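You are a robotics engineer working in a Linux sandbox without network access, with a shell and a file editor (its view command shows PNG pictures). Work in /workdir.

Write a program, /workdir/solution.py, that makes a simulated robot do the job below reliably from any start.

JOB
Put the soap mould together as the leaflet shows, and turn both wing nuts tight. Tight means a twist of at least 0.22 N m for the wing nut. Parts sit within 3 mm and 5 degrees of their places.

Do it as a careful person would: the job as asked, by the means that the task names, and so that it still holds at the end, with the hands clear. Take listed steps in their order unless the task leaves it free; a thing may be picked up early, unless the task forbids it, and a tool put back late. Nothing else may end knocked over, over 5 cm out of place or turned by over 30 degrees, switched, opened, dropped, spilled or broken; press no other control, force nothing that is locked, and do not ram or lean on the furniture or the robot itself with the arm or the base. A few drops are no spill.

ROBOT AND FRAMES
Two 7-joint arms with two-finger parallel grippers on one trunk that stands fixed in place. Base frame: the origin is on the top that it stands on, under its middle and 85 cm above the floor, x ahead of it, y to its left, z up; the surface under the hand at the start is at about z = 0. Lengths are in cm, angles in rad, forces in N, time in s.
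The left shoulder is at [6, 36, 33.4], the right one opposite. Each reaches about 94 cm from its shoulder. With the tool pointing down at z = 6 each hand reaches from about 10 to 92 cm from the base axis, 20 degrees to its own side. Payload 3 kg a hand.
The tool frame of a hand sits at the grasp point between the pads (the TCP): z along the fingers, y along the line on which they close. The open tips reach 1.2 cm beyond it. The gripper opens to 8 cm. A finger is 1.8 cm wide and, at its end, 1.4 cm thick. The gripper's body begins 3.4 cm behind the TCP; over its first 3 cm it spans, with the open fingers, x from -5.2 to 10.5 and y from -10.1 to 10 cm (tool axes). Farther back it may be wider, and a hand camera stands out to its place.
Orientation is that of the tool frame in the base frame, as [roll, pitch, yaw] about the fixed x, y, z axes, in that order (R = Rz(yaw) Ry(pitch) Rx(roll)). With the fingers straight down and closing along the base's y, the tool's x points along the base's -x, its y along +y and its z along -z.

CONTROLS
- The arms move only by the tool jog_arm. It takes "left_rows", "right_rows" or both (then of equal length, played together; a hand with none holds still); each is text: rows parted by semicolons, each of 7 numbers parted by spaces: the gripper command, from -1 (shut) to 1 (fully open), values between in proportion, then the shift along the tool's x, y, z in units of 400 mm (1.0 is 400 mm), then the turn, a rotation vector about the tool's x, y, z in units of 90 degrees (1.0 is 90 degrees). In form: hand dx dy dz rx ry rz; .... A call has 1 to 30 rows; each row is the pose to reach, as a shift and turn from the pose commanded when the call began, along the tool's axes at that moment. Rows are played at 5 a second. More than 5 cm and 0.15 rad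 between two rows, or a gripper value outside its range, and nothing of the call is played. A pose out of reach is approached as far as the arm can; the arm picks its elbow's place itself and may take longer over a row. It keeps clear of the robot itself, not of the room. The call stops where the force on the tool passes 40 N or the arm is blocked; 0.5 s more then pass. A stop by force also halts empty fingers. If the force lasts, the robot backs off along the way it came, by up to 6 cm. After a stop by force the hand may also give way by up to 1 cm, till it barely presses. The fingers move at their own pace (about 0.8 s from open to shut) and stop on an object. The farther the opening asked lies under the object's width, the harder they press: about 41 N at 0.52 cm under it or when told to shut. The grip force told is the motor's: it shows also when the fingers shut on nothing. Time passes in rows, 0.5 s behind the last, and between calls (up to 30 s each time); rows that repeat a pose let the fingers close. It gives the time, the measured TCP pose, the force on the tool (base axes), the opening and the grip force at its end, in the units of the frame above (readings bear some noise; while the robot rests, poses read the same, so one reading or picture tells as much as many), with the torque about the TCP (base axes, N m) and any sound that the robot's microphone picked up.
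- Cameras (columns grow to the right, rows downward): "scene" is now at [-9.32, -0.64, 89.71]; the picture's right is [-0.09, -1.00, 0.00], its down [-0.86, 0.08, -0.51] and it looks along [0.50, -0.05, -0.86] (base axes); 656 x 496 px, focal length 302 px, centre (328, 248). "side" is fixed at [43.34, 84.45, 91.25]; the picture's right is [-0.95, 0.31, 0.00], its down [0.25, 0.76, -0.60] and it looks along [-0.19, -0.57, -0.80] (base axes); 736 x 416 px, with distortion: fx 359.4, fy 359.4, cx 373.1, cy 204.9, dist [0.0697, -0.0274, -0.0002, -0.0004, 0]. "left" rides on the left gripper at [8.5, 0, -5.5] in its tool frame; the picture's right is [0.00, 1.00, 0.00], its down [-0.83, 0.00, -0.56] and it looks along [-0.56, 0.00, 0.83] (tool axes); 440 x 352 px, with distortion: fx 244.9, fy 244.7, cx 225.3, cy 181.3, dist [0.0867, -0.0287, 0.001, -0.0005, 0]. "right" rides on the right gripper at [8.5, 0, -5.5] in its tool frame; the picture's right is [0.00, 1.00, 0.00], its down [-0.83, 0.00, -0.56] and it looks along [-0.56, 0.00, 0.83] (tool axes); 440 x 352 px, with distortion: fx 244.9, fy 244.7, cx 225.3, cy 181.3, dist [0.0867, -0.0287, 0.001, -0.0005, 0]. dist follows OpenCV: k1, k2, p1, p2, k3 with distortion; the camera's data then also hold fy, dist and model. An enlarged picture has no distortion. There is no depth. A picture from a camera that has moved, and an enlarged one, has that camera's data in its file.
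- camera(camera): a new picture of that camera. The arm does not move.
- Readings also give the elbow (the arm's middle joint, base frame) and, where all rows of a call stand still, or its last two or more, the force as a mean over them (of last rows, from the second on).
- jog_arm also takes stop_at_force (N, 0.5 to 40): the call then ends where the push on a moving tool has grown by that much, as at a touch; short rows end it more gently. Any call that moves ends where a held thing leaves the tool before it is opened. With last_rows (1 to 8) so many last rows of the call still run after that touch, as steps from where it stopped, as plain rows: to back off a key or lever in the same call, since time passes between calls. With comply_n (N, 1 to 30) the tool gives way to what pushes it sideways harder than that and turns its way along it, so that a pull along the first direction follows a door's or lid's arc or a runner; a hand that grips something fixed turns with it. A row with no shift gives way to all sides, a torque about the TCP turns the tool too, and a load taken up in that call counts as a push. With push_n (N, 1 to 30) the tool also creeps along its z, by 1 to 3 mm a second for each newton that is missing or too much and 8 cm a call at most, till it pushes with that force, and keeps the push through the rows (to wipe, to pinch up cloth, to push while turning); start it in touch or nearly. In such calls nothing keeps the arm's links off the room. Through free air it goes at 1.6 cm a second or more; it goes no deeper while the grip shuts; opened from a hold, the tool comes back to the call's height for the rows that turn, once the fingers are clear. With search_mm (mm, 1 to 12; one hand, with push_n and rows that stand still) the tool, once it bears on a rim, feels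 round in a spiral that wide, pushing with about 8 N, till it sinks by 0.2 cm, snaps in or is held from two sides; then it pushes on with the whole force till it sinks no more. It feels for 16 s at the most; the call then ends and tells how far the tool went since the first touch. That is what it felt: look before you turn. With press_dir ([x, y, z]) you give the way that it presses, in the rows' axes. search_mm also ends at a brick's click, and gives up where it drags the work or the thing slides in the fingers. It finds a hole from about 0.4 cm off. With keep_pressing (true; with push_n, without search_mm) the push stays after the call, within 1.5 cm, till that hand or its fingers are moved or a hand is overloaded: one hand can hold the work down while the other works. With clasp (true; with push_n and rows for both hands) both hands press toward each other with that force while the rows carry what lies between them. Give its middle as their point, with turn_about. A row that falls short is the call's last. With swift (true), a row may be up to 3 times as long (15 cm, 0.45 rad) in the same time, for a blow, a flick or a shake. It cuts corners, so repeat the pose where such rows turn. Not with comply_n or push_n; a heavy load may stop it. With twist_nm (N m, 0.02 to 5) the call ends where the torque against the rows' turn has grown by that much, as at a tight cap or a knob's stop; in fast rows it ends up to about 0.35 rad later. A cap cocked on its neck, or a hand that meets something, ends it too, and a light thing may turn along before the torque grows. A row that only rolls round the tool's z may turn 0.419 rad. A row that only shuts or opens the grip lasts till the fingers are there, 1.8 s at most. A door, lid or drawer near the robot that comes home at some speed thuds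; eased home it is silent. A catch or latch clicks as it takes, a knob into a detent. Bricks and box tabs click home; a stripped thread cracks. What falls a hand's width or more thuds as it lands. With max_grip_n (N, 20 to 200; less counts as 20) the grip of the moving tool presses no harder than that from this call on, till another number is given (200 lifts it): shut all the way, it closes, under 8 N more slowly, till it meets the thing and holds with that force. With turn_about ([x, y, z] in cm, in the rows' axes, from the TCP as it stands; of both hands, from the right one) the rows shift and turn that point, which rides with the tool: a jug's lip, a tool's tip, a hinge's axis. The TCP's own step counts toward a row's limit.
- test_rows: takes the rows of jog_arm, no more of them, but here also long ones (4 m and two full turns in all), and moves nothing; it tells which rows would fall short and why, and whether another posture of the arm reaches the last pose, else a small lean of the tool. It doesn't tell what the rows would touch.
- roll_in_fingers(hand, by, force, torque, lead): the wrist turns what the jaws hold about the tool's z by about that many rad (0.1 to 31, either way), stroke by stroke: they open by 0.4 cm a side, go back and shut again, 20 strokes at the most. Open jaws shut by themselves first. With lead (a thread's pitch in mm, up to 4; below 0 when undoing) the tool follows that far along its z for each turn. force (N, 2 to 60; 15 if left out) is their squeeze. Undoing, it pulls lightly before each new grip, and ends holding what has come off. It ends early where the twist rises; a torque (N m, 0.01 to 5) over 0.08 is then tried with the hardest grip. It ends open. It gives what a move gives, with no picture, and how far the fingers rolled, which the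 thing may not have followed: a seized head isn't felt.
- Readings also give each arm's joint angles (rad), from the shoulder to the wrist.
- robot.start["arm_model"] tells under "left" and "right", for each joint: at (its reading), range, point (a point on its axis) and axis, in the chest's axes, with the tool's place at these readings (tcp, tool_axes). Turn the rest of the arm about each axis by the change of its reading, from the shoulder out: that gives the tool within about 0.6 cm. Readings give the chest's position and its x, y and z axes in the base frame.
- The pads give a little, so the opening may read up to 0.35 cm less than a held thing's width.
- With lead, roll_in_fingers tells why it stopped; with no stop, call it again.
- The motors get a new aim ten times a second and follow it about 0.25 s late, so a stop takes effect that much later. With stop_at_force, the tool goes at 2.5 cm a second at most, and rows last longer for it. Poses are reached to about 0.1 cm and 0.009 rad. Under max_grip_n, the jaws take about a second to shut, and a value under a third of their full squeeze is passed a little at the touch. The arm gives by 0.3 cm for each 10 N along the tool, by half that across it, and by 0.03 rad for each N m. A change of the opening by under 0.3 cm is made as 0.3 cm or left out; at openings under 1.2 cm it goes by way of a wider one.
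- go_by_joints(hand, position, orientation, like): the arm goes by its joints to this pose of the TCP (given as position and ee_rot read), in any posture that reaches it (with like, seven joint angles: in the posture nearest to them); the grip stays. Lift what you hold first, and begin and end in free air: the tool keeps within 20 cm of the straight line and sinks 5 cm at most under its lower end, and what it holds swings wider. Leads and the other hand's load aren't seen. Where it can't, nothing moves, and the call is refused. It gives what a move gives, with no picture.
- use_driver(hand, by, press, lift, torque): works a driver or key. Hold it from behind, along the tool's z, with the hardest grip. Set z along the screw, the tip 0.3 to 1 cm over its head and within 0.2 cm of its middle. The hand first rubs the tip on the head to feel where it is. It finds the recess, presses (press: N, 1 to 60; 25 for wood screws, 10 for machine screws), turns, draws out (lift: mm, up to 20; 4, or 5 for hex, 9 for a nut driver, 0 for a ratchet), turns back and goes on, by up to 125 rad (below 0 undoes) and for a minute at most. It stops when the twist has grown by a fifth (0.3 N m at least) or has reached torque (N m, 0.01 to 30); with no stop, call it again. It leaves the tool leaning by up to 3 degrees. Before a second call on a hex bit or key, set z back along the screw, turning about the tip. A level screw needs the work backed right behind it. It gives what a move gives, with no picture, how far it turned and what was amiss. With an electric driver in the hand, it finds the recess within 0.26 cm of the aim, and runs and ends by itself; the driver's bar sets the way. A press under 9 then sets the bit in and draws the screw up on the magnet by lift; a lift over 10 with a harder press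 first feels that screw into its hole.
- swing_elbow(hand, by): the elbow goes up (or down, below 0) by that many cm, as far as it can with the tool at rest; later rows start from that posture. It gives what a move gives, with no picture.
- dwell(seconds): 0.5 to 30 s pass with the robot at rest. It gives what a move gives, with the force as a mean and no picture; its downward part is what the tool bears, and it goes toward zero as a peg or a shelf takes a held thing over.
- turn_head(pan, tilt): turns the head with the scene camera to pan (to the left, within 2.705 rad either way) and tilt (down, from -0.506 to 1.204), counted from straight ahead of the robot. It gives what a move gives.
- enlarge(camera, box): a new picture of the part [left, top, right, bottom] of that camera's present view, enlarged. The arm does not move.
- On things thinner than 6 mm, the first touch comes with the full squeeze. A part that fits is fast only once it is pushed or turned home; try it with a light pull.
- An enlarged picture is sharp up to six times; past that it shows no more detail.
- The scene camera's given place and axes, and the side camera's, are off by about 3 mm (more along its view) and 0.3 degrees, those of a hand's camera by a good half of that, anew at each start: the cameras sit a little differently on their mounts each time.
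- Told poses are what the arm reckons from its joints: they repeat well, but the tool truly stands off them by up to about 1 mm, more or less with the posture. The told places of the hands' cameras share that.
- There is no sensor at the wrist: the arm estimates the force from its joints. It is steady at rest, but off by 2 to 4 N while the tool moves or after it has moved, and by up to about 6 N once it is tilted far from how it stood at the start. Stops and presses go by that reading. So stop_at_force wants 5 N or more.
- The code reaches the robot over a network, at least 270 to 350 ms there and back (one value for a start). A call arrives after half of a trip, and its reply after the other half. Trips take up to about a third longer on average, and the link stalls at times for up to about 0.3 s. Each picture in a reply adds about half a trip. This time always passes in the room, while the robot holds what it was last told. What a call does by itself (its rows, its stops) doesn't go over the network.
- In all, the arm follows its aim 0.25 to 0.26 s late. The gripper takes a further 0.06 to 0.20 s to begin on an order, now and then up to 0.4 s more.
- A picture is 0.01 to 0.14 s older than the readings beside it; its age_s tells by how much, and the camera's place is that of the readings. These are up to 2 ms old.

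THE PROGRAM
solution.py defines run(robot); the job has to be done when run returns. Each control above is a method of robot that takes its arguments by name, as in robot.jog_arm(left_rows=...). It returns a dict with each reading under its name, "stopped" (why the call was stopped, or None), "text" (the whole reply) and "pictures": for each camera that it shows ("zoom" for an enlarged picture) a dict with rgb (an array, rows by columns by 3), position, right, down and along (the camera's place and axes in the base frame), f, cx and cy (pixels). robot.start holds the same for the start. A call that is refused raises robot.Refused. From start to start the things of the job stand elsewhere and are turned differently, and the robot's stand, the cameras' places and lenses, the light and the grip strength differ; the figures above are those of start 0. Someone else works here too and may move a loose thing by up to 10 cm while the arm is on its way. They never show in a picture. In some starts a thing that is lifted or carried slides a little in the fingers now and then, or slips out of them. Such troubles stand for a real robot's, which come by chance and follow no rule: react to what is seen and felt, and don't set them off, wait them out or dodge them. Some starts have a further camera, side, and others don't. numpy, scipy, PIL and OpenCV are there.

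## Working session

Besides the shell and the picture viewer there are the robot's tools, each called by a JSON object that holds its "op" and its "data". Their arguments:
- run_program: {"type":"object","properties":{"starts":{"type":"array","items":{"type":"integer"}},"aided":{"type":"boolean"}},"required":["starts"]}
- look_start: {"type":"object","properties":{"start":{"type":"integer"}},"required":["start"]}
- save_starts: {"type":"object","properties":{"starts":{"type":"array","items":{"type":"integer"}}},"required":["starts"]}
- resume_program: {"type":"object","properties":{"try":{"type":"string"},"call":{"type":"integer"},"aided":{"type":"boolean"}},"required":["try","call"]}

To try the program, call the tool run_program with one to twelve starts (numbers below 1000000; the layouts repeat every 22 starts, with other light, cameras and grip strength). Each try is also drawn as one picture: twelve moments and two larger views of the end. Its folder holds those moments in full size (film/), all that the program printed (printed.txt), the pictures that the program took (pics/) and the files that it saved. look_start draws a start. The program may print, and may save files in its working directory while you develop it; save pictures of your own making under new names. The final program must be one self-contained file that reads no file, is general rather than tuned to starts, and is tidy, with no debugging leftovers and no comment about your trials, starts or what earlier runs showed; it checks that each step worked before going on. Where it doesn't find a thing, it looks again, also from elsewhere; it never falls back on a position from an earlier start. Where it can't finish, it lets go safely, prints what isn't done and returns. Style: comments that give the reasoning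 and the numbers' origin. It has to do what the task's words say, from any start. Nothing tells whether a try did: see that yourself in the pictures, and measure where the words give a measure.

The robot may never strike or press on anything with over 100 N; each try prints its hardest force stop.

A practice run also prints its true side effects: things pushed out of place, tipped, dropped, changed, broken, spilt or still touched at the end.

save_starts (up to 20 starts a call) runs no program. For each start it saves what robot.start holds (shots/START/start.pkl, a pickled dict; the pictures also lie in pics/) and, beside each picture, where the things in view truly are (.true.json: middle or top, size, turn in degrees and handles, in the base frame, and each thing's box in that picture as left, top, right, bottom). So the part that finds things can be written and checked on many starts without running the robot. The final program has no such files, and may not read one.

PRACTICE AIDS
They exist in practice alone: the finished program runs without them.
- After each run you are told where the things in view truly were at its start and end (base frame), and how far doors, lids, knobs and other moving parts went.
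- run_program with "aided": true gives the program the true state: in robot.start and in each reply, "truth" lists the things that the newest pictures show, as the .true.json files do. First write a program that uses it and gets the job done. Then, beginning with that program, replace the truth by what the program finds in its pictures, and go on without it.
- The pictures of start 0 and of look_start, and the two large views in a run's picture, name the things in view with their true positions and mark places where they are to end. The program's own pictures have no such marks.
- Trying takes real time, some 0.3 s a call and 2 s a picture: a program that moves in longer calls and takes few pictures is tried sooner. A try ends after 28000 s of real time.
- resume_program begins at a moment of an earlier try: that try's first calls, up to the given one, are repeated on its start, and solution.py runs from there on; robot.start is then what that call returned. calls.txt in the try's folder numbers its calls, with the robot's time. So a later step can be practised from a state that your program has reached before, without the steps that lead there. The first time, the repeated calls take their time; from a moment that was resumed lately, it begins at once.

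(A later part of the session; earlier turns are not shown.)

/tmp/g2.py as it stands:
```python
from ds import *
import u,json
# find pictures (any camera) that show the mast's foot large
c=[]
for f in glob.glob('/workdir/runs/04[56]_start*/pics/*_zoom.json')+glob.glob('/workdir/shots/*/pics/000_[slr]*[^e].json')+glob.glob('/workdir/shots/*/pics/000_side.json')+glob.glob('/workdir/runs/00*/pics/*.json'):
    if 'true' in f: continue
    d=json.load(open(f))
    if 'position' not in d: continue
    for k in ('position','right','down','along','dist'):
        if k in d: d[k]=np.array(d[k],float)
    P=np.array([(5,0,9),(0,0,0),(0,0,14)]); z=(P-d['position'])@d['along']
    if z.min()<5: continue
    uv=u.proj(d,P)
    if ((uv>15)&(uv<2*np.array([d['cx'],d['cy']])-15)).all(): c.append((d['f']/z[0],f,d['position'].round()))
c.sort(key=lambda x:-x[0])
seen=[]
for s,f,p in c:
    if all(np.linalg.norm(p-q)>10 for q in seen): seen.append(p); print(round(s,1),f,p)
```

```bash
cd /workdir && cat dev/src/30_vision* dev/src/35_search* dev/src/55_eyes*
```

```text
# ----------------------------------------------------------------------------
# Pictures, and fitting a shape's edges to them
# ----------------------------------------------------------------------------

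CUBE = Shape([slab((-1, 1), (-1, 1), (-1, 1))], 1)
# Hue is told as log(red / green) and log(blue / green), less those of the base's wood, which takes
# out the camera's cast. For each kind: its hue in light, in shade, and the spread about that line.
HUES = {"side": ((0, 0), (0.17, -0.33), 0.04), "long divider": ((-0.22, 0.33), (-0.07, 0.11), 0.04),
        "end": ((0.13, -0.02), (0.16, -0.14), 0.04), "cross divider": ((-0.8, 0.72), (-0.5, 0.53), 0.1),
        "clamp block": ((0.09, 0.1), (0.16, 0), 0.04), "wing nut": ((-0.24, 0.32), (-0.12, 0.22), 0.035)}


def hue(rgb):
    logs = np.log(rgb + 3)
    return logs[..., ::2] - logs[..., 1:2]


class Picture:
    """An enlarged picture of a hand's camera; these have no distortion."""

    def __init__(self, shot, mount, fingers, wood=None):
        self.told = pose(shot["position"], Rotation.from_matrix(
            np.c_[shot["right"], shot["down"], shot["along"]]).as_matrix())
        self.camera = self.told @ mount
        self.focal, self.centre = shot["f"], np.array([shot["cx"], shot["cy"]]) - 0.5
        self.rgb = cv2.GaussianBlur(np.asarray(shot["rgb"], np.float32), (0, 0), 0.7)
        self.size = np.array(self.rgb.shape[1::-1])
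        self.fingers = [(CUBE, finger) for finger in fingers]
        self.wood = wood

    @property
    def eye(self):
        return self.camera[:3, 3]

    def pixels(self, local):
        """Where points given in the camera's own frame show."""
        return self.focal * local[..., :2] / np.maximum(local[..., 2:], 0.5) + self.centre

    def project(self, points):
        return self.pixels(carry(inv(self.camera), points))

    def rays(self, pixels):
        return unit(np.insert((pixels - self.centre) / self.focal, 2, 1, axis=-1)) @ self.camera[:3, :3].T

    def scale(self, point):
        """Pixels for a cm at a point."""
        return self.focal / max(carry(inv(self.camera), point)[2], 5)

    def shows(self, pixels):
        return ((pixels > 3) & (pixels < self.size - 4)).all(-1)

    def colours(self, pixels):
        if not pixels.size:
            return np.zeros((*pixels.shape[:-1], 3))
        flat = pixels.reshape(len(pixels), -1, 2).astype(np.float32)
        found = cv2.remap(self.rgb, flat, None, cv2.INTER_LINEAR, borderMode=cv2.BORDER_REPLICATE)
        return found.reshape(*pixels.shape[:-1], 3)

    def likeness(self, kind, rgb):
        """How much some colours are like those of a kind of part (0 to 1)."""
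        lit, shaded, spread_ = map(np.array, HUES[kind])
        off, way = hue(rgb) - self.wood - lit, shaded - lit
        off -= np.clip(off @ way / (way @ way), 0, 1)[..., None] * way
        return np.exp(-0.5 * (off ** 2).sum(-1) / spread_ ** 2)

    def sees(self, points, hiders):
        """Which points are in the picture and behind none of `hiders`, pairs of shape and pose."""
        seen = self.shows(self.project(points))
        for shape, where in [*hiders, *self.fingers]:
            back = np.linalg.inv(where)
            seen[seen] = ~shape.hides(carry(back, points[seen]), carry(back, self.eye))
        return seen

    def edges_of(self, shape, where, hiders):
        """The shape's edge points that show, and the direction across each in the picture."""
        facing = (shape.faces * (carry(inv(where), self.eye) - shape.points)[:, None]).sum(2) > 0
        index = np.flatnonzero(~shape.smooth | (facing[:, 0] != facing[:, 1]))
        index = index[self.sees(carry(where, shape.points[index]), [(shape, where), *hiders])]
        points = shape.points[index]
        along = unit(self.project(carry(where, points + 0.01 * shape.ways[index])) - self.project(carry(where, points)))
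        return points, along[:, ::-1] * (-1, 1)

    def find_edges(self, pixels, across, reach):
        """How far across from each pixel the likeliest edge lies, and how clear it is (0 to 1)."""
        steps = np.arange(-np.ceil(reach) - 2, np.ceil(reach) + 3)
        aside = np.array([-2, 0, 2])[:, None, None] * (across[:, ::-1] * (-1, 1))[:, None, None]
        profile = self.colours(pixels[:, None, None] + aside + steps[:, None] * across[:, None, None]).mean(1)
        # Contrast counts against the brightness, so that edges in shade weigh the same.
        slope = np.linalg.norm(profile[:, 2:] - profile[:, :-2], axis=2) / (profile.mean((1, 2))[:, None] + 25)
        before, peak, after = slope[:, :-2], slope[:, 1:-1], slope[:, 2:]
        offset = steps[2:-2] + np.clip(0.5 * (after - before) / np.maximum(2 * peak - before - after, 1e-6), -1, 1)
        clear = np.where((peak >= before) & (peak > after), np.clip((peak - 0.04) / (peak + 0.04), 0, 1), 0)
        best = np.arange(len(pixels)), (clear / (1 + (1.5 * offset / reach) ** 2)).argmax(1)
        return offset[best], clear[best]


def fit_edges(shape, pictures, seen_from, slack, hiders=(), reach=0.3):
    """Finds the values that lay a shape's edges on those in the pictures.

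    `seen_from(values)` gives the shape's pose in each camera's frame; `slack` is how far each value
    may be expected to lie from zero, and `reach` how many cm the edges may be off at first.
    """
    slack = np.asarray(slack, float)
    values = np.zeros(len(slack))
    for narrow in (1, 0.6, 0.35, 0.2, 0.1):
        matches = []
        for picture, local in zip(pictures, seen_from(values)):
            where = picture.camera @ local
            scale = picture.scale(carry(where, shape.middle))
            points, across = picture.edges_of(shape, where, hiders)
            pixels, span = picture.pixels(carry(local, points)), max(2.0, narrow * reach * scale)
            offset, clear = picture.find_edges(pixels, across, span)
            # Neighbours on an edge err together: a picture counts for 30 points at most.
            trust = clear / (0.4 + 0.01 * scale) ** 2 * min(1, 30 / max(len(points), 1))
            matches.append((points, across, (pixels * across).sum(1) + offset, trust, np.full(len(points), span / 3)))

        def misses(values):
            return np.concatenate([
                (picture.pixels(carry(local, points)) * across).sum(1) - found
                for picture, local, (points, across, found, _, _) in zip(pictures, seen_from(values), matches)])

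        trust, tolerance = (np.concatenate([match[k] for match in matches]) for k in (3, 4))
        for loosen in (3, 1.5, 1):
            miss = misses(values)
            slopes = np.array([misses(values + 1e-4 * step) - miss for step in np.eye(len(values))]) / 1e-4
            weighted = slopes * trust / (1 + (miss / (loosen * tolerance)) ** 2)
            values = values - np.linalg.solve(weighted @ slopes.T + np.diag(slack ** -2),
                                              weighted @ miss + values / slack ** 2)
    return values


def fit_pose(shape, guess, pictures, slack, hiders=(), reach=0.3, axes=np.eye(3)):
    """The pose near `guess` that fits the pictures, and how well they support it (0 to 1).

    `slack` is how far the guess may be off, along and about `axes`.
    """
    pivot = pose(carry(guess, shape.middle), axes)

    def placed(values):
        return pivot @ from_step(values[:6]) @ inv(pivot) @ guess

    # The arm stands up to 1 mm off, differently from one place to the next. The newest picture
    # rules, as the hand acts from there; the older ones may shift a little.
    def seen_from(values):
        shifts = np.r_[values[6:], 0, 0].reshape(-1, 2)
        return [shift(*moved) @ inv(picture.camera) @ placed(values) for picture, moved in zip(pictures, shifts)]

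    values = fit_edges(shape, pictures, seen_from, [*slack] + [0.06] * (2 * len(pictures) - 2), hiders, reach)
    support = np.concatenate([edge_support(shape, picture.camera @ local, picture, hiders)
                              for picture, local in zip(pictures, seen_from(values))])
    return placed(values), support.sum() / max(len(support), 20)


def edge_support(shape, where, picture, hiders=()):
    """For each of a shape's edge points in view, how well an edge of the picture lies on it (0 to 1)."""
    points, across = picture.edges_of(shape, where, hiders)
    near = 1 + 0.04 * picture.scale(carry(where, shape.middle))
    offset, clear = picture.find_edges(picture.project(carry(where, points)), across, near)
    return clear * np.clip(2 - 2 * np.abs(offset) / near, 0, 1)


# ----------------------------------------------------------------------------
# Searching a picture for a shape
# ----------------------------------------------------------------------------

def directions(count):
    """Unit vectors spread evenly over the sphere (a golden spiral)."""
    z, angle = 1 - (2 * np.arange(count) + 1) / count, np.arange(count) * np.pi * (3 - np.sqrt(5))
    return np.c_[np.sqrt(1 - z * z) * np.cos(angle), np.sqrt(1 - z * z) * np.sin(angle), z]


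VIEWS = directions(300)


@functools.cache
def templates(shape):
    """For each of VIEWS, points that show from there: 24 on edges that run lengthwise,
    24 on the other edges and 16 on faces."""
    def some(which, count):
        return np.flatnonzero(which)[np.linspace(0, which.sum() - 1, count).astype(int)]

    edges, spots = [], []
    for eye in shape.middle + 40 * VIEWS:
        facing = (shape.faces * (eye - shape.points)[:, None]).sum(2) > 0
        shown = (~shape.smooth | (facing[:, 0] != facing[:, 1])) & ~shape.hides(shape.points, eye)
        lengthwise = np.abs(shape.ways[:, 0]) > 0.8
        edges.append(np.r_[some(shown & lengthwise, 24), some(shown & ~lengthwise, 24)])
        spots.append(some(~shape.hides(shape.spots, eye), 16))
    return np.array(edges), np.array(spots)


class Sweep:
    """A picture made ready for sliding one shape over it."""

    def __init__(self, picture, kind, point, reach, bench):
        self.picture, self.shape = picture, SHAPES.get(kind, BASE)
        likeness = picture.likeness(kind, picture.rgb) if kind in HUES else np.ones(picture.rgb.shape[:2])
        # Parts that are known already account for the edges and colours where they show.
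        unknown = np.ones(picture.rgb.shape[:2], np.float32)
        for each in itertools.chain(*(part.boxes for part in bench.parts)):
            corners = picture.project(carry(each, CUBE.corners))
            cv2.fillConvexPoly(unknown, cv2.convexHull(np.int32(corners.round())), 0.2)
        # Coarse enough to forgive the steps between turns: 50 px for a nut, 115 for a side.
        self.shrink = min(1, (30 / self.shape.size + 4) / picture.scale(point))
        rgb, likeness, unknown = (cv2.resize(each, None, fx=self.shrink, fy=self.shrink, interpolation=cv2.INTER_AREA)
                                  for each in (picture.rgb, likeness, unknown))
        # For 8 directions, how clear an edge lies across each within a pixel of every place.
        dx, dy = (cv2.Sobel(rgb, cv2.CV_32F, *order) / 4 for order in ((1, 0), (0, 1)))
        slopes = np.array([np.linalg.norm(np.cos(angle) * dx + np.sin(angle) * dy, axis=2)
                           for angle in np.arange(8) * np.pi / 8]) / (cv2.blur(rgb.mean(2), (5, 5)) + 25)
        slopes = np.maximum(0, slopes - 1.5 * np.roll(slopes, 4, 0) - 0.03)
        layers = [cv2.GaussianBlur(cv2.dilate(slope / (slope + 0.08), np.ones((3, 3))), (0, 0), 0.8)
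                  for slope in slopes]
        self.half = int(reach * self.shrink * picture.scale(point)) + 1
        self.width = 2 * self.half + 1
        layers = np.uint8(255 * np.array(layers + [likeness]) * cv2.erode(unknown, np.ones((3, 3))))
        layers = np.pad(layers, [(0, 0)] + [(self.width,) * 2] * 2)
        self.windows = np.lib.stride_tricks.sliding_window_view(layers, (self.width,) * 2, (1, 2))

    def slide(self, turns, point):
        """For each turn, the best score within reach of a point, and the ray to the shape's middle there."""
        picture, shape = self.picture, self.shape
        if len(turns) > 500:  # in lots, to spare memory
            return tuple(map(np.concatenate, zip(self.slide(turns[:500], point), self.slide(turns[500:], point))))

        def pixels(points):
            turned = point + (points - shape.middle) @ turns.transpose(0, 2, 1)
            return (picture.project(turned) + 0.5) * self.shrink - 0.5

        def means(layers, places):
            corners = places.round().astype(int) + self.width - self.half
            columns, rows = np.clip(corners, 0, np.array(self.windows.shape[2:0:-1]) - 1).T
            total = sum(self.windows[index].astype(np.uint16) for index in zip(layers.T, rows, columns))
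            return total / (255 * len(rows))

        edges, spots = (each[((picture.eye - point) @ turns @ VIEWS.T).argmax(1)] for each in templates(shape))
        places = pixels(shape.points[edges])
        along = pixels(shape.points[edges] + 0.01 * shape.ways[edges]) - places
        layers = (np.arctan2(along[..., 1], along[..., 0]) * 8 / np.pi + 4).round().astype(int) % 8
        # Long straight lines are everywhere: the ends and notches have to show as well.
        outline = np.sqrt(means(layers[:, :24], places[:, :24]) * means(layers[:, 24:], places[:, 24:]))
        colour = means(np.full(spots.shape, 8), pixels(shape.spots[spots]))
        scores = (outline * (0.3 + 0.7 * np.sqrt(colour))).reshape(len(turns), -1)
        moves = np.c_[np.divmod(scores.argmax(1), self.width)][:, ::-1] - self.half
        return scores.max(1), picture.rays(picture.project(point) + moves / self.shrink)


def turns_of(kind, ups):
    """The ways for a part to lie with one of `ups`, in its own frame, upward.

    The yaws lie so close that none of its points is over 0.4 cm off the nearest.
    """
    if kind != "clamp block":
        ups = ups[ups[:, 1] >= 0]  # the others look the same after half a turn
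    count = 72 if SHAPES[kind].size > 10 else 24
    level = Rotation.from_euler("zy", np.c_[-np.arctan2(ups[:, 1], ups[:, 0]), -np.arccos(ups[:, 2])]).as_matrix()
    yaws = Rotation.from_euler("z", np.arange(count)[:, None] * 2 * np.pi / count).as_matrix()
    return (yaws[:, None] @ level).reshape(-1, 3, 3)


def likely_turns(kind, resting):
    """The turns in which a part rests on a level top, or else those in which it may lean as well."""
    ups = np.r_[np.eye(3), -np.eye(3)] if resting else np.r_[np.eye(3), -np.eye(3), directions(200)]
    return turns_of(kind, ups[np.abs(ups[:, 0]) < 0.4] if SHAPES[kind].size > 10 else ups)


def sightings(kind, picture, bench):
    """Poses in which a wide picture may show a part that is not yet known, and their scores, the best first."""
    shape, turns = SHAPES[kind], likely_turns(kind, resting=True)
    rises = -((shape.corners - shape.middle) @ turns[:, 2].T).min(0)
    sweep = Sweep(picture, kind, np.array([30, 0, 2]), 3.5, bench)
    tops = np.concatenate([bench.frame @ [BOARD, BASE.boxes[0]]]
                          + [part.boxes for part in bench.parts if part.seat is not None])
    solids = np.concatenate([bench.stand, bench.frame @ SURROUNDINGS, tops] + [part.boxes for part in bench.parts])
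    found = []
    for x, y in itertools.product(np.arange(6, 60, 6), np.arange(-54, 55, 6)):
        # It may lie on the table, on the board or on what stands of the mould.
        below = tops[clearance(tops[:, None], box((x - 3, x + 3), (y - 3, y + 3), (0, 9))[None]) < 0]
        for floor in {0, *np.round(below[:, 2, 3] + np.abs(below[:, 2, :3]).sum(1), 1)}:
            point = np.array([x, y, floor + 1.2])
            if picture.shows(picture.project(point)):
                scores, rays = sweep.slide(turns, point)
                best = scores.argmax()
                middle = picture.eye + rays[best] * (floor + rises[best] - picture.eye[2]) / rays[best, 2]
                where = pose(middle, turns[best]) @ pose(-shape.middle)
                if clearance(where @ shape.boxes, solids) > -1:
                    found.append((scores[best], where, middle))
    found.sort(key=lambda each: -each[0])
    found = [(score, where) for k, (score, where, middle) in enumerate(found)
             if all(np.linalg.norm((middle - better)[:2]) > 2 for _, _, better in found[:k])]
    fits = [(score, *verify(kind, where, [picture], bench.hiders())) for score, where in found[:10]]
    return sorted(((where, np.sqrt(score * support)) for score, where, support in fits), key=lambda fit: -fit[1])


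def colour_support(kind, where, pictures, hiders):
    """How much the faces of a part that would show there have its colour (0 to 1)."""
    spots = carry(where, SHAPES[kind].spots)
    likeness = np.concatenate([picture.likeness(kind, picture.colours(picture.project(
        spots[picture.sees(spots, [(SHAPES[kind], where), *hiders])]))) for picture in pictures])
    return likeness.sum() / max(len(likeness), 5)


def cross_support(shape, where, pictures, hiders):
    """How well the edges show that run across a board's length: its ends and its notches (0 to 1)."""
    support = []
    for picture in pictures:
        points, across = picture.edges_of(shape, where, hiders)
        along = unit(picture.project(carry(where, points + 0.01 * X)) - picture.project(carry(where, points)))
        support += list(edge_support(shape, where, picture, hiders)[np.abs((along * across).sum(1)) > 0.5])
    return sum(support) / max(len(support), 10)


def verify(kind, guess, pictures, hiders, slack=(0.4, 0.4, 0.4, 0.1, 0.1, 0.1), reach=0.5, axes=np.eye(3)):
    """Fits a part to the pictures from a guess; tells how well its edges and colour agree, if it has room there."""
    where, support = fit_pose(SHAPES[kind], guess, pictures, slack, hiders, reach, axes)
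    spots = carry(where, SHAPES[kind].spots)
    buried = sum(shape.holds(carry(inv(place), spots)).mean() for shape, place in hiders)  # in other things
    return where, support * min(1, 0.4 + 2 * colour_support(kind, where, pictures, hiders)) * (buried < 0.25)


def recognise(kind, pictures, point, bench):
    """The pose near a point that best fits close pictures from different sides, and how well."""
    shape, turns, hiders = SHAPES[kind], likely_turns(kind, resting=False), bench.hiders()
    scores, rays = map(np.array, zip(*[Sweep(picture, kind, point, 2.5, bench).slide(turns, point)
                                       for picture in pictures]))
    # The middle lies where the rays of the pictures come nearest to each other.
    square = np.eye(3) - rays[..., :, None] * rays[..., None, :]
    eyes = np.array([picture.eye for picture in pictures])[:, None, :, None]
    middles = np.linalg.solve(square.sum(0) + 0.01 * np.eye(3), (square @ eyes).sum(0) + 0.01 * point[:, None])
    sunk = -((shape.corners - shape.middle) @ turns[:, 2].T).min(0) - middles[:, 2, 0]
    score = scores.mean(0) - 0.1 * (np.linalg.norm(square @ (middles - eyes), axis=(2, 3)).max(0) + np.maximum(0, sunk))

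    def fit_from(centred):
        """The base is of the sides' wood and has long edges like theirs: only ends and notches tell them apart."""
        where, support = verify(kind, centred @ pose(-shape.middle), pictures, hiders)
        return where, support * (kind != "side" or cross_support(shape, where, pictures, hiders) > 0.33)

    def evidence(fit):
        """Counts the edges that show: seen from above, a board's plain edge would pass for its notched one."""
        return (fit[1] - 0.35) * sum(len(picture.edges_of(shape, fit[0], hiders)[0]) for picture in pictures) ** 0.7

    fits = []
    for _ in range(8):
        best = score.argmax()
        fits.append(fit_from(pose(middles[best, :, 0], turns[best])))
        score[(turns * turns[best]).sum((1, 2)) > 1 + 2 * np.cos(12 * DEG)] = -1
    best = max(fits, key=evidence)[0] @ pose(shape.middle)
    fits += [fit_from(best @ turn(axis, np.pi)) for axis in (X, Y)]
    return max(fits, key=evidence)


def find_base(picture):
    """The mould's frame as one picture from high above tells it, and how well that fits."""
    turns = Rotation.from_euler("z", np.arange(-45, 46, 3)[:, None] * DEG).as_matrix()
    point = picture.eye * (1, 1, 0) + BASE.middle
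    scores, rays = Sweep(picture, "base", point, 22, Bench()).slide(turns, point)
    ray = rays[scores.argmax()]
    guess = pose(picture.eye + ray * (point - picture.eye)[2] / ray[2], turns[scores.argmax()]) @ pose(-BASE.middle)
    return fit_pose(BASE, guess, [picture], (1, 1, 0.05, 0.001, 0.001, 0.05), reach=1)


def wood_hue(picture, frame):
    """The hue of the base's top, between its grooves."""
    spots = list(itertools.product((-7.2, -3, 3, 7.2), range(-10, 11, 2), [BASE_TOP]))
    return np.median(hue(picture.colours(picture.project(carry(frame, spots)))), 0)


def fit_base(guess, pictures, hiders):
    """The mould's frame, and the camera's mount, from pictures taken with the hand turned differently."""
    def frame(values):
        return guess @ shift(*values[:3]) @ turn(Z, values[3])

    def seen_from(values):
        shifts = values[10:].reshape(-1, 3)
        return [shift(*moved) @ inv(picture.told @ from_step(values[4:10])) @ frame(values)
                for picture, moved in zip(pictures, shifts)]

    # The board lies flat on the table. The mount may be 2 mm and 0.2 degrees off, the arm 0.5 mm.
    slack = [1, 1, 0.05, 0.02] + [0.25] * 3 + [0.004] * 3 + [0.04] * (3 * len(pictures))
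    values = fit_edges(BASE, pictures, seen_from, slack, hiders, reach=0.7)
    return frame(values), from_step(values[4:10])


# ----------------------------------------------------------------------------
# Looking
# ----------------------------------------------------------------------------

def zoom(arm, cut):
    return arm.robot.enlarge(camera=arm.side, box=np.round(cut).astype(int).tolist())["pictures"]["zoom"]


def as_picture(arm, shot):
    return Picture(shot, arm.mount, arm.pose @ hand_boxes(arm.width)[:6], arm.wood)


def snap(arm, points=None):
    """A picture of the arm's camera, enlarged so that it just takes in the points."""
    lens = arm.robot.start["pictures"][arm.side]
    size = np.array(lens["rgb"].shape[1::-1], float)
    middle, half = size / 2, size / 2
    if points is not None:
        local = carry(inv(arm.pose @ CAMERA), points)
        pixels = np.clip(lens["f"] * local[:, :2] / np.maximum(local[:, 2:], 1) + (lens["cx"], lens["cy"]), 0, size)
        half = size / 2 * max((np.ptp(pixels, axis=0) / size).max(), 1 / 6)  # sharp up to six times
        middle = np.clip((pixels.min(0) + pixels.max(0)) / 2, half, size - half)
    return as_picture(arm, zoom(arm, np.r_[middle - half, middle + half]))


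def mosaic(arm):
    """The camera's whole view at twice its detail, put together from four enlarged pictures."""
    lens = arm.robot.start["pictures"][arm.side]
    size = np.array(lens["rgb"].shape[1::-1])
    whole = {"rgb": np.zeros((*2 * size[::-1], 3), np.uint8), **{name: 2 * lens[name] for name in ("f", "cx", "cy")}}
    for corner in itertools.product((0, 0.48), repeat=2):
        tile = zoom(arm, np.r_[size * corner, size * np.add(corner, 0.52)])
        ratio = whole["f"] / tile["f"]
        origin = [whole[name] - 0.5 - ratio * (tile[name] - 0.5) for name in ("cx", "cy")]
        cv2.warpAffine(np.ascontiguousarray(tile["rgb"]), np.c_[ratio * np.eye(2), origin], (2 * size).tolist(),
                       whole["rgb"], cv2.INTER_LINEAR, cv2.BORDER_TRANSPARENT)
    return as_picture(arm, {**tile, **whole})


def around(point, radius):
    return point + radius * np.r_[np.eye(3), -np.eye(3)]


def go_look(arm, point, radius, unlike=(), yaw=None):
    """Brings the camera to a thing of that radius, to see it from another side than the eyes `unlike`."""
    arm.other.park()
    distance = 16 + radius  # the fingers, 10 cm ahead of the camera, stay well clear of it
    leeway = min(0.4, 0.7 - radius / distance)
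    options = []
    for heading, tilt, aside in itertools.product(
            np.arange(12) * 30 * DEG if yaw is None else [yaw], (0, 17 * DEG, 34 * DEG), (0, -leeway, leeway)):
        tool = from_above((0, 0, 0), heading, tilt)
        # The point lies a little above the picture's middle, clear of the fingers.
        tool[:3, 3] = point - carry(tool @ CAMERA, distance * unit(np.array([aside, -0.1, 1])))
        eye = carry(tool, CAMERA[:3, 3])
        parted = min([np.arccos(np.clip(unit(eye - point) @ unit(seen - point), -1, 1)) for seen in unlike] + [9])
        cost = 3 * max(0, 40 * DEG - parted) + 0.2 * abs(aside) + tilt ** 2 + 0.1 * gap(tool, arm.aim)[1]
        options.append((cost, tool, eye))
    tools = np.array([tool for _, tool, _ in options])
    room = clearance(tools[:, None] @ arm.boxes(), arm.obstacles())
    ranked = []
    for (cost, tool, eye), free in zip(options, room):
        if free > 2:
            hidden = sum(shape.hides(carry(inv(where), around(point, 0.8)), carry(inv(where), eye)).mean()
                         for shape, where in arm.bench.hiders()[1:]
                         if np.linalg.norm(carry(where, shape.middle) - point) > 1.5)
            ranked.append((cost + 2 * hidden + 0.3 * (4 - free), tool))
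    ranked.sort(key=lambda option: option[0])
    best = (np.inf, None, None)
    for cost, tool in ranked:
        if cost + 0.3 > best[0]:
            break
        joints, strain = arm.posture(tool, arm.joints)
        if cost + strain < best[0] and arm.route(tool, joints):
            best = (cost + strain, tool, joints)
    if best[1] is None:
        raise Setback(f"the {arm.side} camera cannot get there")
    arm.travel(*best[1:])


def close_ups(arms, point, radius, unlike=()):
    """Two pictures of a place from different sides, by the first arm that gets there; or None."""
    for arm in arms:
        pictures = []
        try:
            for _ in range(2):
                go_look(arm, point, radius, [*unlike, *(picture.eye for picture in pictures)])
                pictures.append(snap(arm, around(point, radius + 1.5)))
            return pictures
        except Setback:
            continue
    return None


def overlook(arm, eye, yaw=0.0):
    """Brings the camera to a place, looking straight down."""
    arm.other.park()
    tool = from_above((0, 0, 0), yaw, np.arcsin(-CAMERA[0, 2]))
    tool[:3, 3] = eye - carry(tool, CAMERA[:3, 3])
    arm.travel(tool)


def calibrate(arm, earlier=()):
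    """Measures the base, and how the camera sits on the hand, by looking from three sides."""
    bench, pictures = arm.bench, list(earlier)
    for yaw in (0, -90 * DEG, 90 * DEG, 45 * DEG, -45 * DEG):
        if len(pictures) < 3 + len(earlier):
            try:
                go_look(arm, carry(bench.frame, BASE_TOP * Z), 14, yaw=yaw)
            except Setback:
                continue
            pictures.append(snap(arm, carry(bench.frame, BASE.corners * (1.15, 1.1, 0.3))))
    if len(pictures) < 2:
        raise Setback(f"the {arm.side} camera does not get a view of the base")
    bench.frame, arm.mount = fit_base(bench.frame, pictures, bench.hiders()[1:])
    for picture in pictures:
        picture.camera = picture.told @ arm.mount
    arm.wood = np.median([wood_hue(picture, bench.frame) for picture in pictures], 0)
```

```bash
cd /workdir && cat dev/src/50_arm* ; cat dev/f0.py dev/g2.py; cat dev/build.sh
```

```text
# ----------------------------------------------------------------------------
# Moving an arm
# ----------------------------------------------------------------------------

# The first joint stays turned a little inward, so that the shoulder's bulges point away from the bench.
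PARKED = np.array([0.3, -0.65, -1.0, 2.1, -0.55, 1.4, -0.8])
# Moves by the joints are fast, and a touch on the way could pass 100 N. The arm's model is good
# to 0.6 cm and the joints lag unevenly by about as much, so such a move keeps this far off all things.
MARGIN = 1.5
# How much it tells against a pose that a part got away there, which may be chance, or that the arm was held up.
GOT_AWAY, HELD_UP = 1, 4


class Setback(Exception):
    """A step did not work out; the job goes on from a fresh look."""


class Stuck(Setback):
    """No way on is known, and only a better look could bring one up."""


class Arm:
    """One arm, its gripper and its camera."""

    def __init__(self, robot, side, readings, bench):
        self.robot, self.side, self.readings, self.bench = robot, side, readings, bench
        self.chain = Chain(robot.start, side)
        self.other = None
        # The pose it is making for, and those at which something went wrong, with how much that tells against them.
        self.errand, self.mishaps = None, []
        # Rows count from the commanded pose, which no reading gives.
        self.aim = self.pose
        self.opening = float(np.clip(self.width, 0, 8))
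        # The part in the fingers, how it was taken, and its pose in the tool's frame.
        self.held, self.grasp, self.hold = None, None, None
        # How the camera truly sits against where it is said to be, and how it sees the base's wood.
        self.mount, self.wood = np.eye(4), None
        x, y, _ = self.chain.shoulder
        # Its foot and column, with the 1.5 to 2 cm that the robot keeps clear of itself.
        self.column = np.array([box((x - 17, x), (y - 10, y + 10), (0, 10)),
                                *post(x, y, 9.8, 10.5), *post(x, y, 8.3, 42)])
        bench.stand = np.concatenate([bench.stand, self.column])
        self.parked = np.concatenate([self.chain.limbs(PARKED, 1.5)[0], self.chain.forward(PARKED)[0] @ hand_boxes(8)])

    def read(self, name):
        return np.array(self.readings[f"{self.side}_{name}"], float)

    @property
    def pose(self):
        return pose(self.read("position"), Rotation.from_euler("xyz", self.read("ee_rot")).as_matrix())

    @property
    def joints(self):
        return self.read("joint angles")

    @property
    def roll(self):
        """How far the last joint has turned the hand about its fingers, from the middle of its range."""
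        return (self.joints[6] - self.chain.mid[6]) * np.sign(self.chain.axes[6] @ self.chain.tool[:3, 2])

    @property
    def width(self):
        return float(self.read("gripper_width"))

    # Room

    def boxes(self):
        """The hand and what it holds, in the tool's frame."""
        hand = hand_boxes(self.width)
        return np.concatenate([hand, self.hold @ self.held.shape.boxes]) if self.held else hand

    def obstacles(self):
        """What the hand has to keep off. The other arm counts as it stands now."""
        other = self.other
        return np.concatenate([self.bench.boxes((self.held, other.held)),
                               other.chain.limbs(other.joints, 1.5)[0], other.pose @ other.boxes()])

    def forearm_gaps(self, joints):
        """The gaps between the forearm and each of the bench's things and of the other arm's column."""
        fixed = self.bench.boxes((self.held, self.other.held))
        not_own = ~(fixed[:, None] == self.column).all((2, 3)).any(1)
        return clearance(self.chain.limbs(joints)[:, 4:], fixed[not_own], MARGIN + 1, singly=True)

    def above(self, tool, least):
        """A pose at least so far above this one, and little more, at which the hand is in free air."""
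        poses = np.array([lifted(tool, height) for height in least + np.arange(12)])
        gaps = clearance(poses[:, None] @ self.boxes(), self.obstacles(), MARGIN, singly=True)
        # A tall thing stays as near at every height; that is no reason to stay near the low ones, too.
        return poses[((gaps - gaps.max(0)).min(1) - 0.08 * np.arange(12)).argmax()]

    def posture(self, target, near=None, below=None):
        """The best joint angles for a pose and what they cost, or (None, inf).

        With `below`, the arm has to get from there to that second pose as well.
        """
        joints = self.chain.postures(target)
        if not len(joints):
            return None, np.inf

        def strain(joints):
            room = self.forearm_gaps(joints).min(1)
            return np.where(room > 0.2, self.chain.strain(joints) + 0.5 * np.maximum(0, 2 - room), np.inf)

        cost = strain(joints)
        if below is not None:
            lower, arrived = self.chain.solve(below, joints, hold_third=True)
            arrived &= (self.chain.room(lower) > 0.12) & (np.abs(lower - joints).max(1) < 1)
            cost = np.where(arrived, np.maximum(cost, strain(lower)), np.inf)
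        if near is not None:
            cost += 0.1 * np.abs(joints - near).sum(1)
        return (joints[cost.argmin()], cost.min()) if cost.min() < np.inf else (None, np.inf)

    def approach(self, goal, near=None):
        """The same for coming down to a pose past the other arm.

        Where that went wrong before, it costs more; where the arm was held up twice, it is ruled out.
        """
        room = clearance(np.array([lifted(goal, height) @ HAND for height in (0, 4, 8)]), self.other.parked).min()
        doubt = sum(weight for failed, weight in self.mishaps if np.less(gap(failed, goal), (4, 0.4)).all())
        if room < 0.5 or doubt >= 2 * HELD_UP:
            return None, np.inf
        joints, cost = self.posture(lifted(goal, 7), near, goal)
        return joints, cost + max(0, 2 - room) + doubt

    # Straight moves

    def play(self, poses, **options):
        """One call of jog_arm through these tool poses; returns why it stopped, if it did."""
        steps = [step_of(inv(self.aim) @ row) / np.repeat([40, np.pi / 2], 3) for row in poses]
        rows = "; ".join(" ".join(f"{n:.5f}" for n in (self.opening / 4 - 1, *step)) for step in steps)
        reply = self.robot.jog_arm(**{f"{self.side}_rows": rows}, **options)
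        self.readings.update(reply)
        distance, angle = gap(poses[-1], self.pose)
        if reply["stopped"] or "push_n" in options or distance > 0.6 or angle > 0.1:
            way = poses[-1][:3, 3] - self.aim[:3, 3]
            if "row's line" in str(reply["stopped"]) and np.linalg.norm(way) > 0.05:
                share = (self.pose[:3, 3] - self.aim[:3, 3]) @ way / (way @ way)
                self.aim = between(self.aim, poses[-1], share)
            else:
                self.aim = self.pose
            if not reply["stopped"] and "push_n" not in options:
                return "the arm fell short"
        else:
            self.aim = poses[-1]
        return reply["stopped"]

    def line(self, target, stride=3.0, **options):
        """Straight to a pose. A row may be 5 cm and 0.15 rad long."""
        start = self.aim
        distance, angle = gap(start, target)
        count = int(max(1, np.ceil(distance / stride), np.ceil(angle / 0.12)))
        poses = [between(start, target, (k + 1) / count) for k in range(count)] + [target]
        for first in range(0, len(poses), 30):
            stopped = self.play(poses[first:first + 30], **options)
            if stopped:
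                return stopped
        return None

    def grip(self, opening):
        self.opening = float(np.clip(opening, 0, 8))
        self.play([self.aim] * 2)

    # Moves by the joints

    def route(self, target, joints, refused=(), wary=False):
        """Stops on a clear way to a posture, or None. Between stops the joints turn evenly.

        `refused` lists the legs, as pairs of postures, that the robot would not go.
        A wary way keeps what the hand holds from over the PITS.
        """
        boxes, obstacles = self.boxes(), self.obstacles()
        Stop = collections.namedtuple("Stop", "tool joints")

        def gaps(path):
            tools = self.chain.forward(path)[0][:, None]
            found = [clearance(tools @ boxes, obstacles, MARGIN + 1, singly=True), self.forearm_gaps(path)]
            if wary:
                found.append(clearance(tools @ box(*[(0, 0.1)] * 3), self.bench.frame @ PITS, MARGIN + 1, singly=True))
            return np.concatenate(found, 1)

        def sweep(tools, others):
            """About how far the hand's rim, 10 cm out, goes from each of some poses to the others."""
            return np.linalg.norm((tools - others) * (7, 7, 7, 1), axis=(-2, -1))

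        ends = np.array([self.joints, joints])
        end_tools, end_gaps, verdicts = self.chain.forward(ends)[0], gaps(ends), {}

        def keeps_off(path):
            """Only a thing that is within the margin at an end may be so on the way, and only near that end."""
            away = sweep(self.chain.forward(path)[0][:, None], end_tools)
            return (gaps(path) > np.minimum(MARGIN, (end_gaps - 0.3 + 0.1 * away[..., None]).min(1))).all()

        def clear(a, b):
            key = np.r_[a.joints, b.joints].tobytes()
            if key not in verdicts:
                path = np.linspace(a.joints, b.joints, 13)
                tools = self.chain.forward(path)[0]
                places, steps = tools[:, :3, 3], 12 * sweep(tools[1:], tools[:-1]).max() / MARGIN
                # The robot itself refuses a way that sinks by 5 cm or strays by 20.
                verdicts[key] = (
                    min(places[0, 2], places[-1, 2]) - places[:, 2].min() < 4
                    and np.linalg.norm(places - np.linspace(places[0], places[-1], 13), axis=1).max() < 18
                    and all(np.abs(np.subtract(leg, (a.joints, b.joints))).max() > 0.15 for leg in refused)
                    and keeps_off(path) and (steps < 12 or keeps_off(np.linspace(a.joints, b.joints, int(steps) + 2))))
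            return verdicts[key]

        def stop_at(position, like):
            """The tool turned as it is in a posture, but at another place."""
            moved = pose(position, self.chain.forward(like)[0][0, :3, :3])
            (found,), (arrived,) = self.chain.solve(moved, like)
            good = arrived and np.abs(found - like).max() < 1.2 and self.chain.room(found) > 0.1
            return [Stop(moved, found)] if good else []

        def way_on(way, move, like):
            return [way + [stop] for stop in stop_at(way[-1].tool[:3, 3] + move, like) if clear(way[-1], stop)]

        def plain_ways(end):
            """Ways out of an end that don't turn the hand: upward, or toward the open middle."""
            inward = OPEN_AIR - end.tool[:3, 3]
            moves = [4 * Z, 10 * Z, 22 * Z, 0.4 * inward, inward] + [10 * unit(inward * mask) for mask in (X, Y, X + Y)]
            return [way for move in moves if np.linalg.norm(move) > 3 for way in way_on([end], move, end.joints)]

        def random_ways(ways, far_end):
            """Out of a tight corner: a step any way from any stop, turning a little toward the far end."""
            return [new for way in chance.choices(ways, k=16) for new in way_on(
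                way, 0.2 * (OPEN_AIR - way[-1].tool[:3, 3]) + [chance.gauss(0, 5) for _ in range(3)],
                way[-1].joints + chance.random() ** 2 * (far_end.joints - way[-1].joints) / 2)]

        def length(way):
            return sum(6 + gap(a.tool, b.tool)[0] for a, b in zip(way, way[1:]))

        start, goal, chance = Stop(self.pose, self.joints), Stop(target, joints), random.Random(len(refused))
        exits, entries, tried = [[start]], [[goal]], set()
        for attempt in range(3 if wary else 12):
            # Joints swing the hand in an arc; more legs hold it nearer to the straight line.
            links = sorted((a + b + 8 * legs, k, m, legs) for (k, a), (m, b), legs in itertools.product(
                enumerate(map(length, exits)), enumerate(map(length, entries)), (1, 2, 3) if attempt else (1,))
                if (k, m, legs) not in tried)
            for _, k, m, legs in links[:250] if attempt < 2 else chance.sample(links, min(len(links), 60)):
                tried.add((k, m, legs))
                first, last = exits[k][-1], entries[m][-1]
                middle = [stop for share in np.arange(1, legs) / legs for stop in stop_at(
                    (first.tool + share * (last.tool - first.tool))[:3, 3],
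                    first.joints + share * (last.joints - first.joints))]
                if all(clear(a, b) for a, b in zip([first] + middle, middle + [last])):
                    return exits[k][1:] + middle + entries[m][::-1]
            exits += random_ways(exits, goal) if attempt else plain_ways(start)
            entries += random_ways(entries, start) if attempt else plain_ways(goal)
        return None

    def travel(self, target, joints=None):
        """Through free air to a pose."""
        if joints is None:
            joints = self.posture(target, self.joints)[0]
        refused, small_load = [], self.held and not self.held.is_board
        while joints is not None and len(refused) < 6:
            stops = small_load and self.route(target, joints, refused, wary=True) or self.route(target, joints, refused)
            if not stops:
                break
            for stop, like in stops:
                try:
                    reply = self.robot.go_by_joints(
                        hand=self.side, position=stop[:3, 3].tolist(), like=like.tolist(),
                        orientation=Rotation.from_matrix(stop[:3, :3]).as_euler("xyz").tolist())
                except self.robot.Refused:
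                    refused.append((self.joints, like))
                    break
                self.readings.update(reply)
                self.aim = stop
                if reply["stopped"] or gap(stop, self.pose)[0] > 1:
                    self.aim = self.pose
                    raise Setback(f"the {self.side} arm was stopped on its way: {reply['stopped']}")
            else:
                return
        raise Setback(f"the {self.side} arm has no clear way")

    def hover(self, goal, height):
        """Through free air to some height over a pose, in a posture that can go down to it."""
        target, self.errand = self.above(goal, height), goal
        joints, _ = self.posture(target, self.joints, goal)
        if joints is None:
            raise Setback(f"the {self.side} arm does not reach there")
        self.travel(target, joints)

    def park(self):
        """Out to its own side, high over the table and out of the other arm's way."""
        if np.abs(self.joints - PARKED).max() > 0.1:
            self.travel(self.chain.forward(PARKED)[0][0], PARKED)


"""pictures of a clean run"""
from tp import *
import json
def shot(run,k):
    f=f'/workdir/runs/{run}/pics/{k:03d}_zoom'; return dict(json.load(open(f+'.json')),rgb=cv2.imread(f+'.png')[:,:,::-1].copy())
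def nums(run): return sorted(int(os.path.basename(f).split('_')[0]) for f in glob.glob(f'/workdir/runs/{run}/pics/*_zoom.png'))
def pic(run,k,mount=np.eye(4),wood=None,w=8):
    s=shot(run,k); p=Picture(s,mount,[],wood); p.fingers=[(CUBE,f) for f in p.told@inv(CAMERA)@hand_boxes(w)[:6]]; return p
def mosaic_of(run,k,mount=np.eye(4),wood=None):
    lens=json.load(open(f'/workdir/runs/{run}/pics/000_left.json')); size=np.array([440,352])
    whole={"rgb":np.zeros((*2*size[::-1],3),np.uint8),**{n:2*lens[n] for n in("f","cx","cy")}}
    for j in range(4):
        t=shot(run,k+j); r=whole['f']/t['f']; o=[whole[n]-.5-r*(t[n]-.5) for n in('cx','cy')]
        cv2.warpAffine(t['rgb'],np.c_[r*np.eye(2),o],(2*size).tolist(),whole['rgb'],cv2.INTER_LINEAR,cv2.BORDER_TRANSPARENT)
    p=Picture({**t,**whole},mount,[],wood); p.fingers=[(CUBE,f) for f in p.told@inv(CAMERA)@hand_boxes(8)[:6]]; return p
def first(run):
    n=nums(run); m=mosaic_of(run,n[0]); b=Bench(); b.frame,s=find_base(m); b.parts=[Part(k,b.frame@x) for k,x in SLOTS]
    ps=[m]+[pic(run,k) for k in n[4:7]]; b.frame,mount=fit_base(b.frame,ps,b.hiders()[1:])
    for p in ps: p.camera=p.told@mount
    wood=np.median([wood_hue(p,b.frame) for p in ps],0)
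    for p in ps: p.wood=wood
    b.parts=[Part(k,b.frame@x) for k,x in SLOTS]
    return b,ps,mount,wood
def aim_of(ps):
    rays=np.array([p.rays(p.size/2.) for p in ps]); sq=np.eye(3)-rays[:,:,None]*rays[:,None]
    return np.linalg.solve(sq.sum(0),sum(s@p.eye for s,p in zip(sq,ps)))
def rp(b,T): T=inv(b.frame)@T; return f"{T[:3,3].round(1)} r{Rotation.from_matrix(T[:3,:3]).as_euler('xyz',degrees=True).round()}"
from f0 import *
run='056_start197'; b,ps,ml,wl=first(run)
pr=[pic(run,k) for k in (47,50,53)]; _,mr=fit_base(b.frame,pr,b.hiders()[1:])
for p in pr: p.camera=p.told@mr
wr=np.median([wood_hue(p,b.frame) for p in pr],0)
sh=SHAPES['long divider']
for p,(k,s) in zip(b.parts[:3:2],LEAFLET[:2]): p.pose=b.frame@s; p.seat=s
ld=b.parts[1]; ims=[]
for k,w in ((108,1.25),(119,.3),(121,.3),(123,.3),(132,1.25)):
    p=pic(run,k,mr,wr,w); tool=p.told@inv(CAMERA); print(k,'tool',rp(b,tool),(inv(b.frame)@tool)[:3,3].round(2),'f',round(p.focal))
    if k==108:
        w0,s=fit_pose(sh,ld.pose,[p],(0.2,0.2,0.02,0.01,0.01,0.05),b.hiders((ld,)),.35); print('  rack',rp(b,w0),round(s,2)); continue
    fr=see_mould(b,p); print('  frame',step_of(inv(b.frame)@fr).round(3))
    res=[]
    for dy in np.arange(-1.2,1.21,.3):
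      for dz in (0,.3,.6):
        z0=(inv(b.frame)@tool)[2,3]-4.65 if k!=132 else GROOVE_FLOOR
        g=fr@shift(0,dy,z0+dz)@QUARTER
        w1,s=fit_pose(sh,g,[p],(.1,.2,.2,.03,.03,.03),b.hiders((ld,)) if k==132 else [],.25); res.append((s,w1))
    res.sort(key=lambda r:-r[0])
    for s,w1 in res[:4]+res[10:11]+res[-1:]:
        T=inv(fr)@w1; print(f'   {s:.2f}',T[:3,3].round(2),Rotation.from_matrix(T[:3,:3]).as_euler('xyz',degrees=True).round(1),'tool in part',(inv(w1)@tool)[:3,3].round(2))
    ims.append(overlay(p,[(sh,res[0][1],[])],1.6))
grid(ims,2)
#!/bin/bash
# build.sh [extra file appended]
cd /workdir; cat dev/src/*.py > dev/lib.py; cat dev/lib.py $@ > solution.py
```

```bash
cd /workdir && cat runs/056_start202/printed.txt | cut -c1-250 | tail -20; ls runs/056_start202/pics | grep zoom.png | tail -8; tail -22 runs/056_start202/calls.txt | cut -c1-200; cat dev/tp.py | head -80
```

```text
Setback: the left arm was stopped on its way: stopped (left hand): the held thing left the tool; the commanded pose is now the measured one
Setback: the left arm does not reach there
Setback: the left arm was stopped on its way: stopped (left hand): the held thing left the tool; the commanded pose is now the measured one
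Setback: the left arm was stopped on its way: stopped (left hand): the held thing left the tool; the commanded pose is now the measured one
Not done: a wing nut does not show in its seat. Steps left: wing nut.
621_zoom.png
626_zoom.png
630_zoom.png
702_zoom.png
704_zoom.png
706_zoom.png
708_zoom.png
710_zoom.png
631 1286.0 s jog_arm
632 1287.5 s jog_arm
633 1289.2 s jog_arm
634 1292.1 s jog_arm
635 1293.7 s jog_arm
636 1296.4 s jog_arm
637 1297.9 s jog_arm
638 1302.0 s jog_arm
639 1303.3 s jog_arm
640 1305.0 s jog_arm
641 1306.7 s jog_arm
642 1307.0 s enlarge
643 1309.7 s go_by_joints
644 1310.1 s enlarge
645 1314.7 s go_by_joints
646 1315.0 s enlarge
647 1318.3 s go_by_joints
648 1318.7 s enlarge
649 1321.7 s go_by_joints
650 1322.0 s enlarge
651 1325.7 s go_by_joints
652 1328.8 s go_by_joints
from ds import *
def tape(run):
    d=pickle.load(open(f'/workdir/runs/{run}/tape.pkl','rb'))
    for name,k,r in d['tape'][1:]:
        if isinstance(r,dict):
            for p in (r.get('pictures') or {}).values(): p['rgb']=cv2.imdecode(p['rgb'],1)
    return d
class Refused(Exception): pass
class End(BaseException): pass
class Replay:
    Refused=Refused
    def __init__(s,d): s.t=d['tape']; s.start=s.t[0][2]; s.i=0
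    def __getattr__(s,name):
        def call(**k):
            s.i+=1
            if s.i>=len(s.t) or s.t[s.i][0]!=name: raise End(f'{s.i} {name} {k}')
            r=s.t[s.i][2]
            if isinstance(r,str): raise Refused(r)
            return r
        return call
def job_at(run,call):
    """a Job with the state saved at that call and the readings of then"""
    d=tape(run); job=Job(Replay(d)); s=pickle.loads(d['states'][call]); n=d['resume'][0] if d['resume'] else 0
    for i,(name,k,r) in enumerate(d['tape'][1:]):
        if n>=call: break
        if isinstance(r,dict):
            n+=1; job.left.robot.i=i+1
            if name not in('enlarge','camera','test_rows'): job.left.readings.update(r)
    job.bench.frame=s['frame']
    for q in s['parts']:
        p=Part(q['kind'],q['pose']); p.__dict__.update(q); job.bench.parts.append(p)
    for a in job.arms: a.__dict__.update(s['arms'][a.side])
    return job
import os,lib
def fits(run):
    """[(call,name,args,kwargs,result,truth)] with today's classes"""
    d=pickle.load(open(f'/workdir/runs/{run}/tape.pkl','rb')); cache={}
    def back(x):
        if isinstance(x,dict):
            if 'PIC' in x:
                p=Picture.__new__(Picture); p.__dict__.update(x['v']); p.fingers=[(CUBE,f) for f in p.fingers]
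                if x['PIC'] not in cache: cache[x['PIC']]=cv2.imdecode(d['pics'][x['PIC']],1).astype(np.float32)
                p.rgb=cache[x['PIC']]; return p
            if 'SHAPE' in x: n=x['SHAPE']; return assembly(n) if isinstance(n,tuple) else SHAPES.get(n) or getattr(lib,n)
            if 'BENCH' in x:
                b=Bench(); b.frame,b.stand,ps=x['BENCH']
                for q in ps: p=Part(q['kind'],q['pose']); p.__dict__.update(q); b.parts.append(p)
                return b
        return [back(y) for y in x] if isinstance(x,list) else x
    class F:
        def __init__(s,f): s.n,s.name,s.f,s.truth=f[0],f[1],f,f[5]
        a=property(lambda s: back(s.f[2])); k=property(lambda s:{n:back(v) for n,v in s.f[3].items()}); r=property(lambda s: back(s.f[4]))
    return [F(f) for f in d['fits']]
def overlay(p,items,k=1.5):
    k=k if p.size[0]<500 else k/2
    im=cv2.resize(bgr(p),None,fx=k,fy=k,interpolation=cv2.INTER_CUBIC)
    for j,(shape,where,h) in enumerate(items):
        pts,ac=p.edges_of(shape,where,h); s=edge_support(shape,where,p,h)
        for (u,v),g in zip((p.project(carry(where,pts))+.5)*k-.5,s):
            cv2.circle(im,(int(round(u*16)),int(round(v*16))),14,[(0,255,0),(255,255,0)][j%2] if g>.2 else (0,0,255),-1,cv2.LINE_AA,4)
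    return im
```

```bash
cd /workdir && cat runs/056_start197/printed.txt | cut -c1-250 | tail -20; grep -n "" runs/056_start197/calls.txt | sed -n 100,140p | cut -c1-230
```

```text
Setback: the end stops 4 mm over its seat
Setback: the cross divider stops 4 mm over its seat
Setback: the cross divider is not in the fingers
Setback: the left arm was stopped on its way: stopped (left hand): the held thing left the tool; the commanded pose is now the measured one
Not done: a long divider does not show in its seat. Steps left: long divider.
100:100 186.4 s enlarge
101:101 188.0 s jog_arm
102:102 189.5 s jog_arm
103:103 206.9 s jog_arm
104:104 223.9 s jog_arm
105:105 225.8 s jog_arm
106:106 227.4 s jog_arm
107:107 227.8 s enlarge
108:108 229.8 s go_by_joints
109:109 232.4 s go_by_joints
110:110 234.9 s go_by_joints
111:111 236.8 s jog_arm
112:112 239.2 s go_by_joints
113:113 241.5 s go_by_joints
114:114 244.1 s go_by_joints
115:115 245.4 s go_by_joints
116:116 245.8 s enlarge
117:117 248.2 s jog_arm
118:118 250.0 s jog_arm
119:119 252.4 s jog_arm
120:120 254.1 s jog_arm
121:121 255.6 s jog_arm
122:122 257.3 s go_by_joints
123:123 263.2 s go_by_joints
124:124 263.5 s enlarge
125:125 265.0 s jog_arm
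126:126 265.3 s enlarge
127:127 267.0 s jog_arm
128:128 267.3 s enlarge
129:129 268.9 s jog_arm
130:130 272.5 s jog_arm
131:131 274.0 s jog_arm
132:132 275.6 s jog_arm
133:133 275.9 s enlarge
134:134 277.5 s jog_arm
135:135 283.4 s go_by_joints
136:136 284.6 s go_by_joints
137:137 284.9 s enlarge
138:138 287.3 s jog_arm
139:139 289.2 s jog_arm
140:140 291.4 s jog_arm
```

```bash
cd /workdir && dev/py dev/tile.py /tmp/a.png 3 s=1.2 runs/056_start202/pics/{630,702,704,706,708,710}_zoom.png; cat dev/py; cat dev/tile.py | head -20
```

```text
#!/bin/bash
cat /workdir/dev/src/*.py > /workdir/dev/lib.py
PYTHONPATH=/workdir/dev:$PYTHONPATH python "$@"
import sys,cv2,numpy as np
# tile.py out ncols [rot180] files...
out=sys.argv[1]; n=int(sys.argv[2]); fs=sys.argv[3:]
rot=False
if fs[0]=='rot': rot=True; fs=fs[1:]
sc=1
if fs[0].startswith('s='): sc=float(fs[0][2:]); fs=fs[1:]
ims=[cv2.imread(f) for f in fs]
if rot: ims=[i[::-1,::-1] for i in ims]
if sc!=1: ims=[cv2.resize(i,None,fx=sc,fy=sc,interpolation=cv2.INTER_AREA if sc<1 else cv2.INTER_CUBIC) for i in ims]
H=max(i.shape[0] for i in ims); W=max(i.shape[1] for i in ims)
while len(ims)%n: ims.append(np.zeros((H,W,3),np.uint8))
ims=[cv2.copyMakeBorder(i,0,H-i.shape[0],0,W-i.shape[1],0) for i in ims]
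cv2.imwrite(out,np.vstack([np.hstack(ims[k:k+n]) for k in range(0,len(ims),n)]))
```

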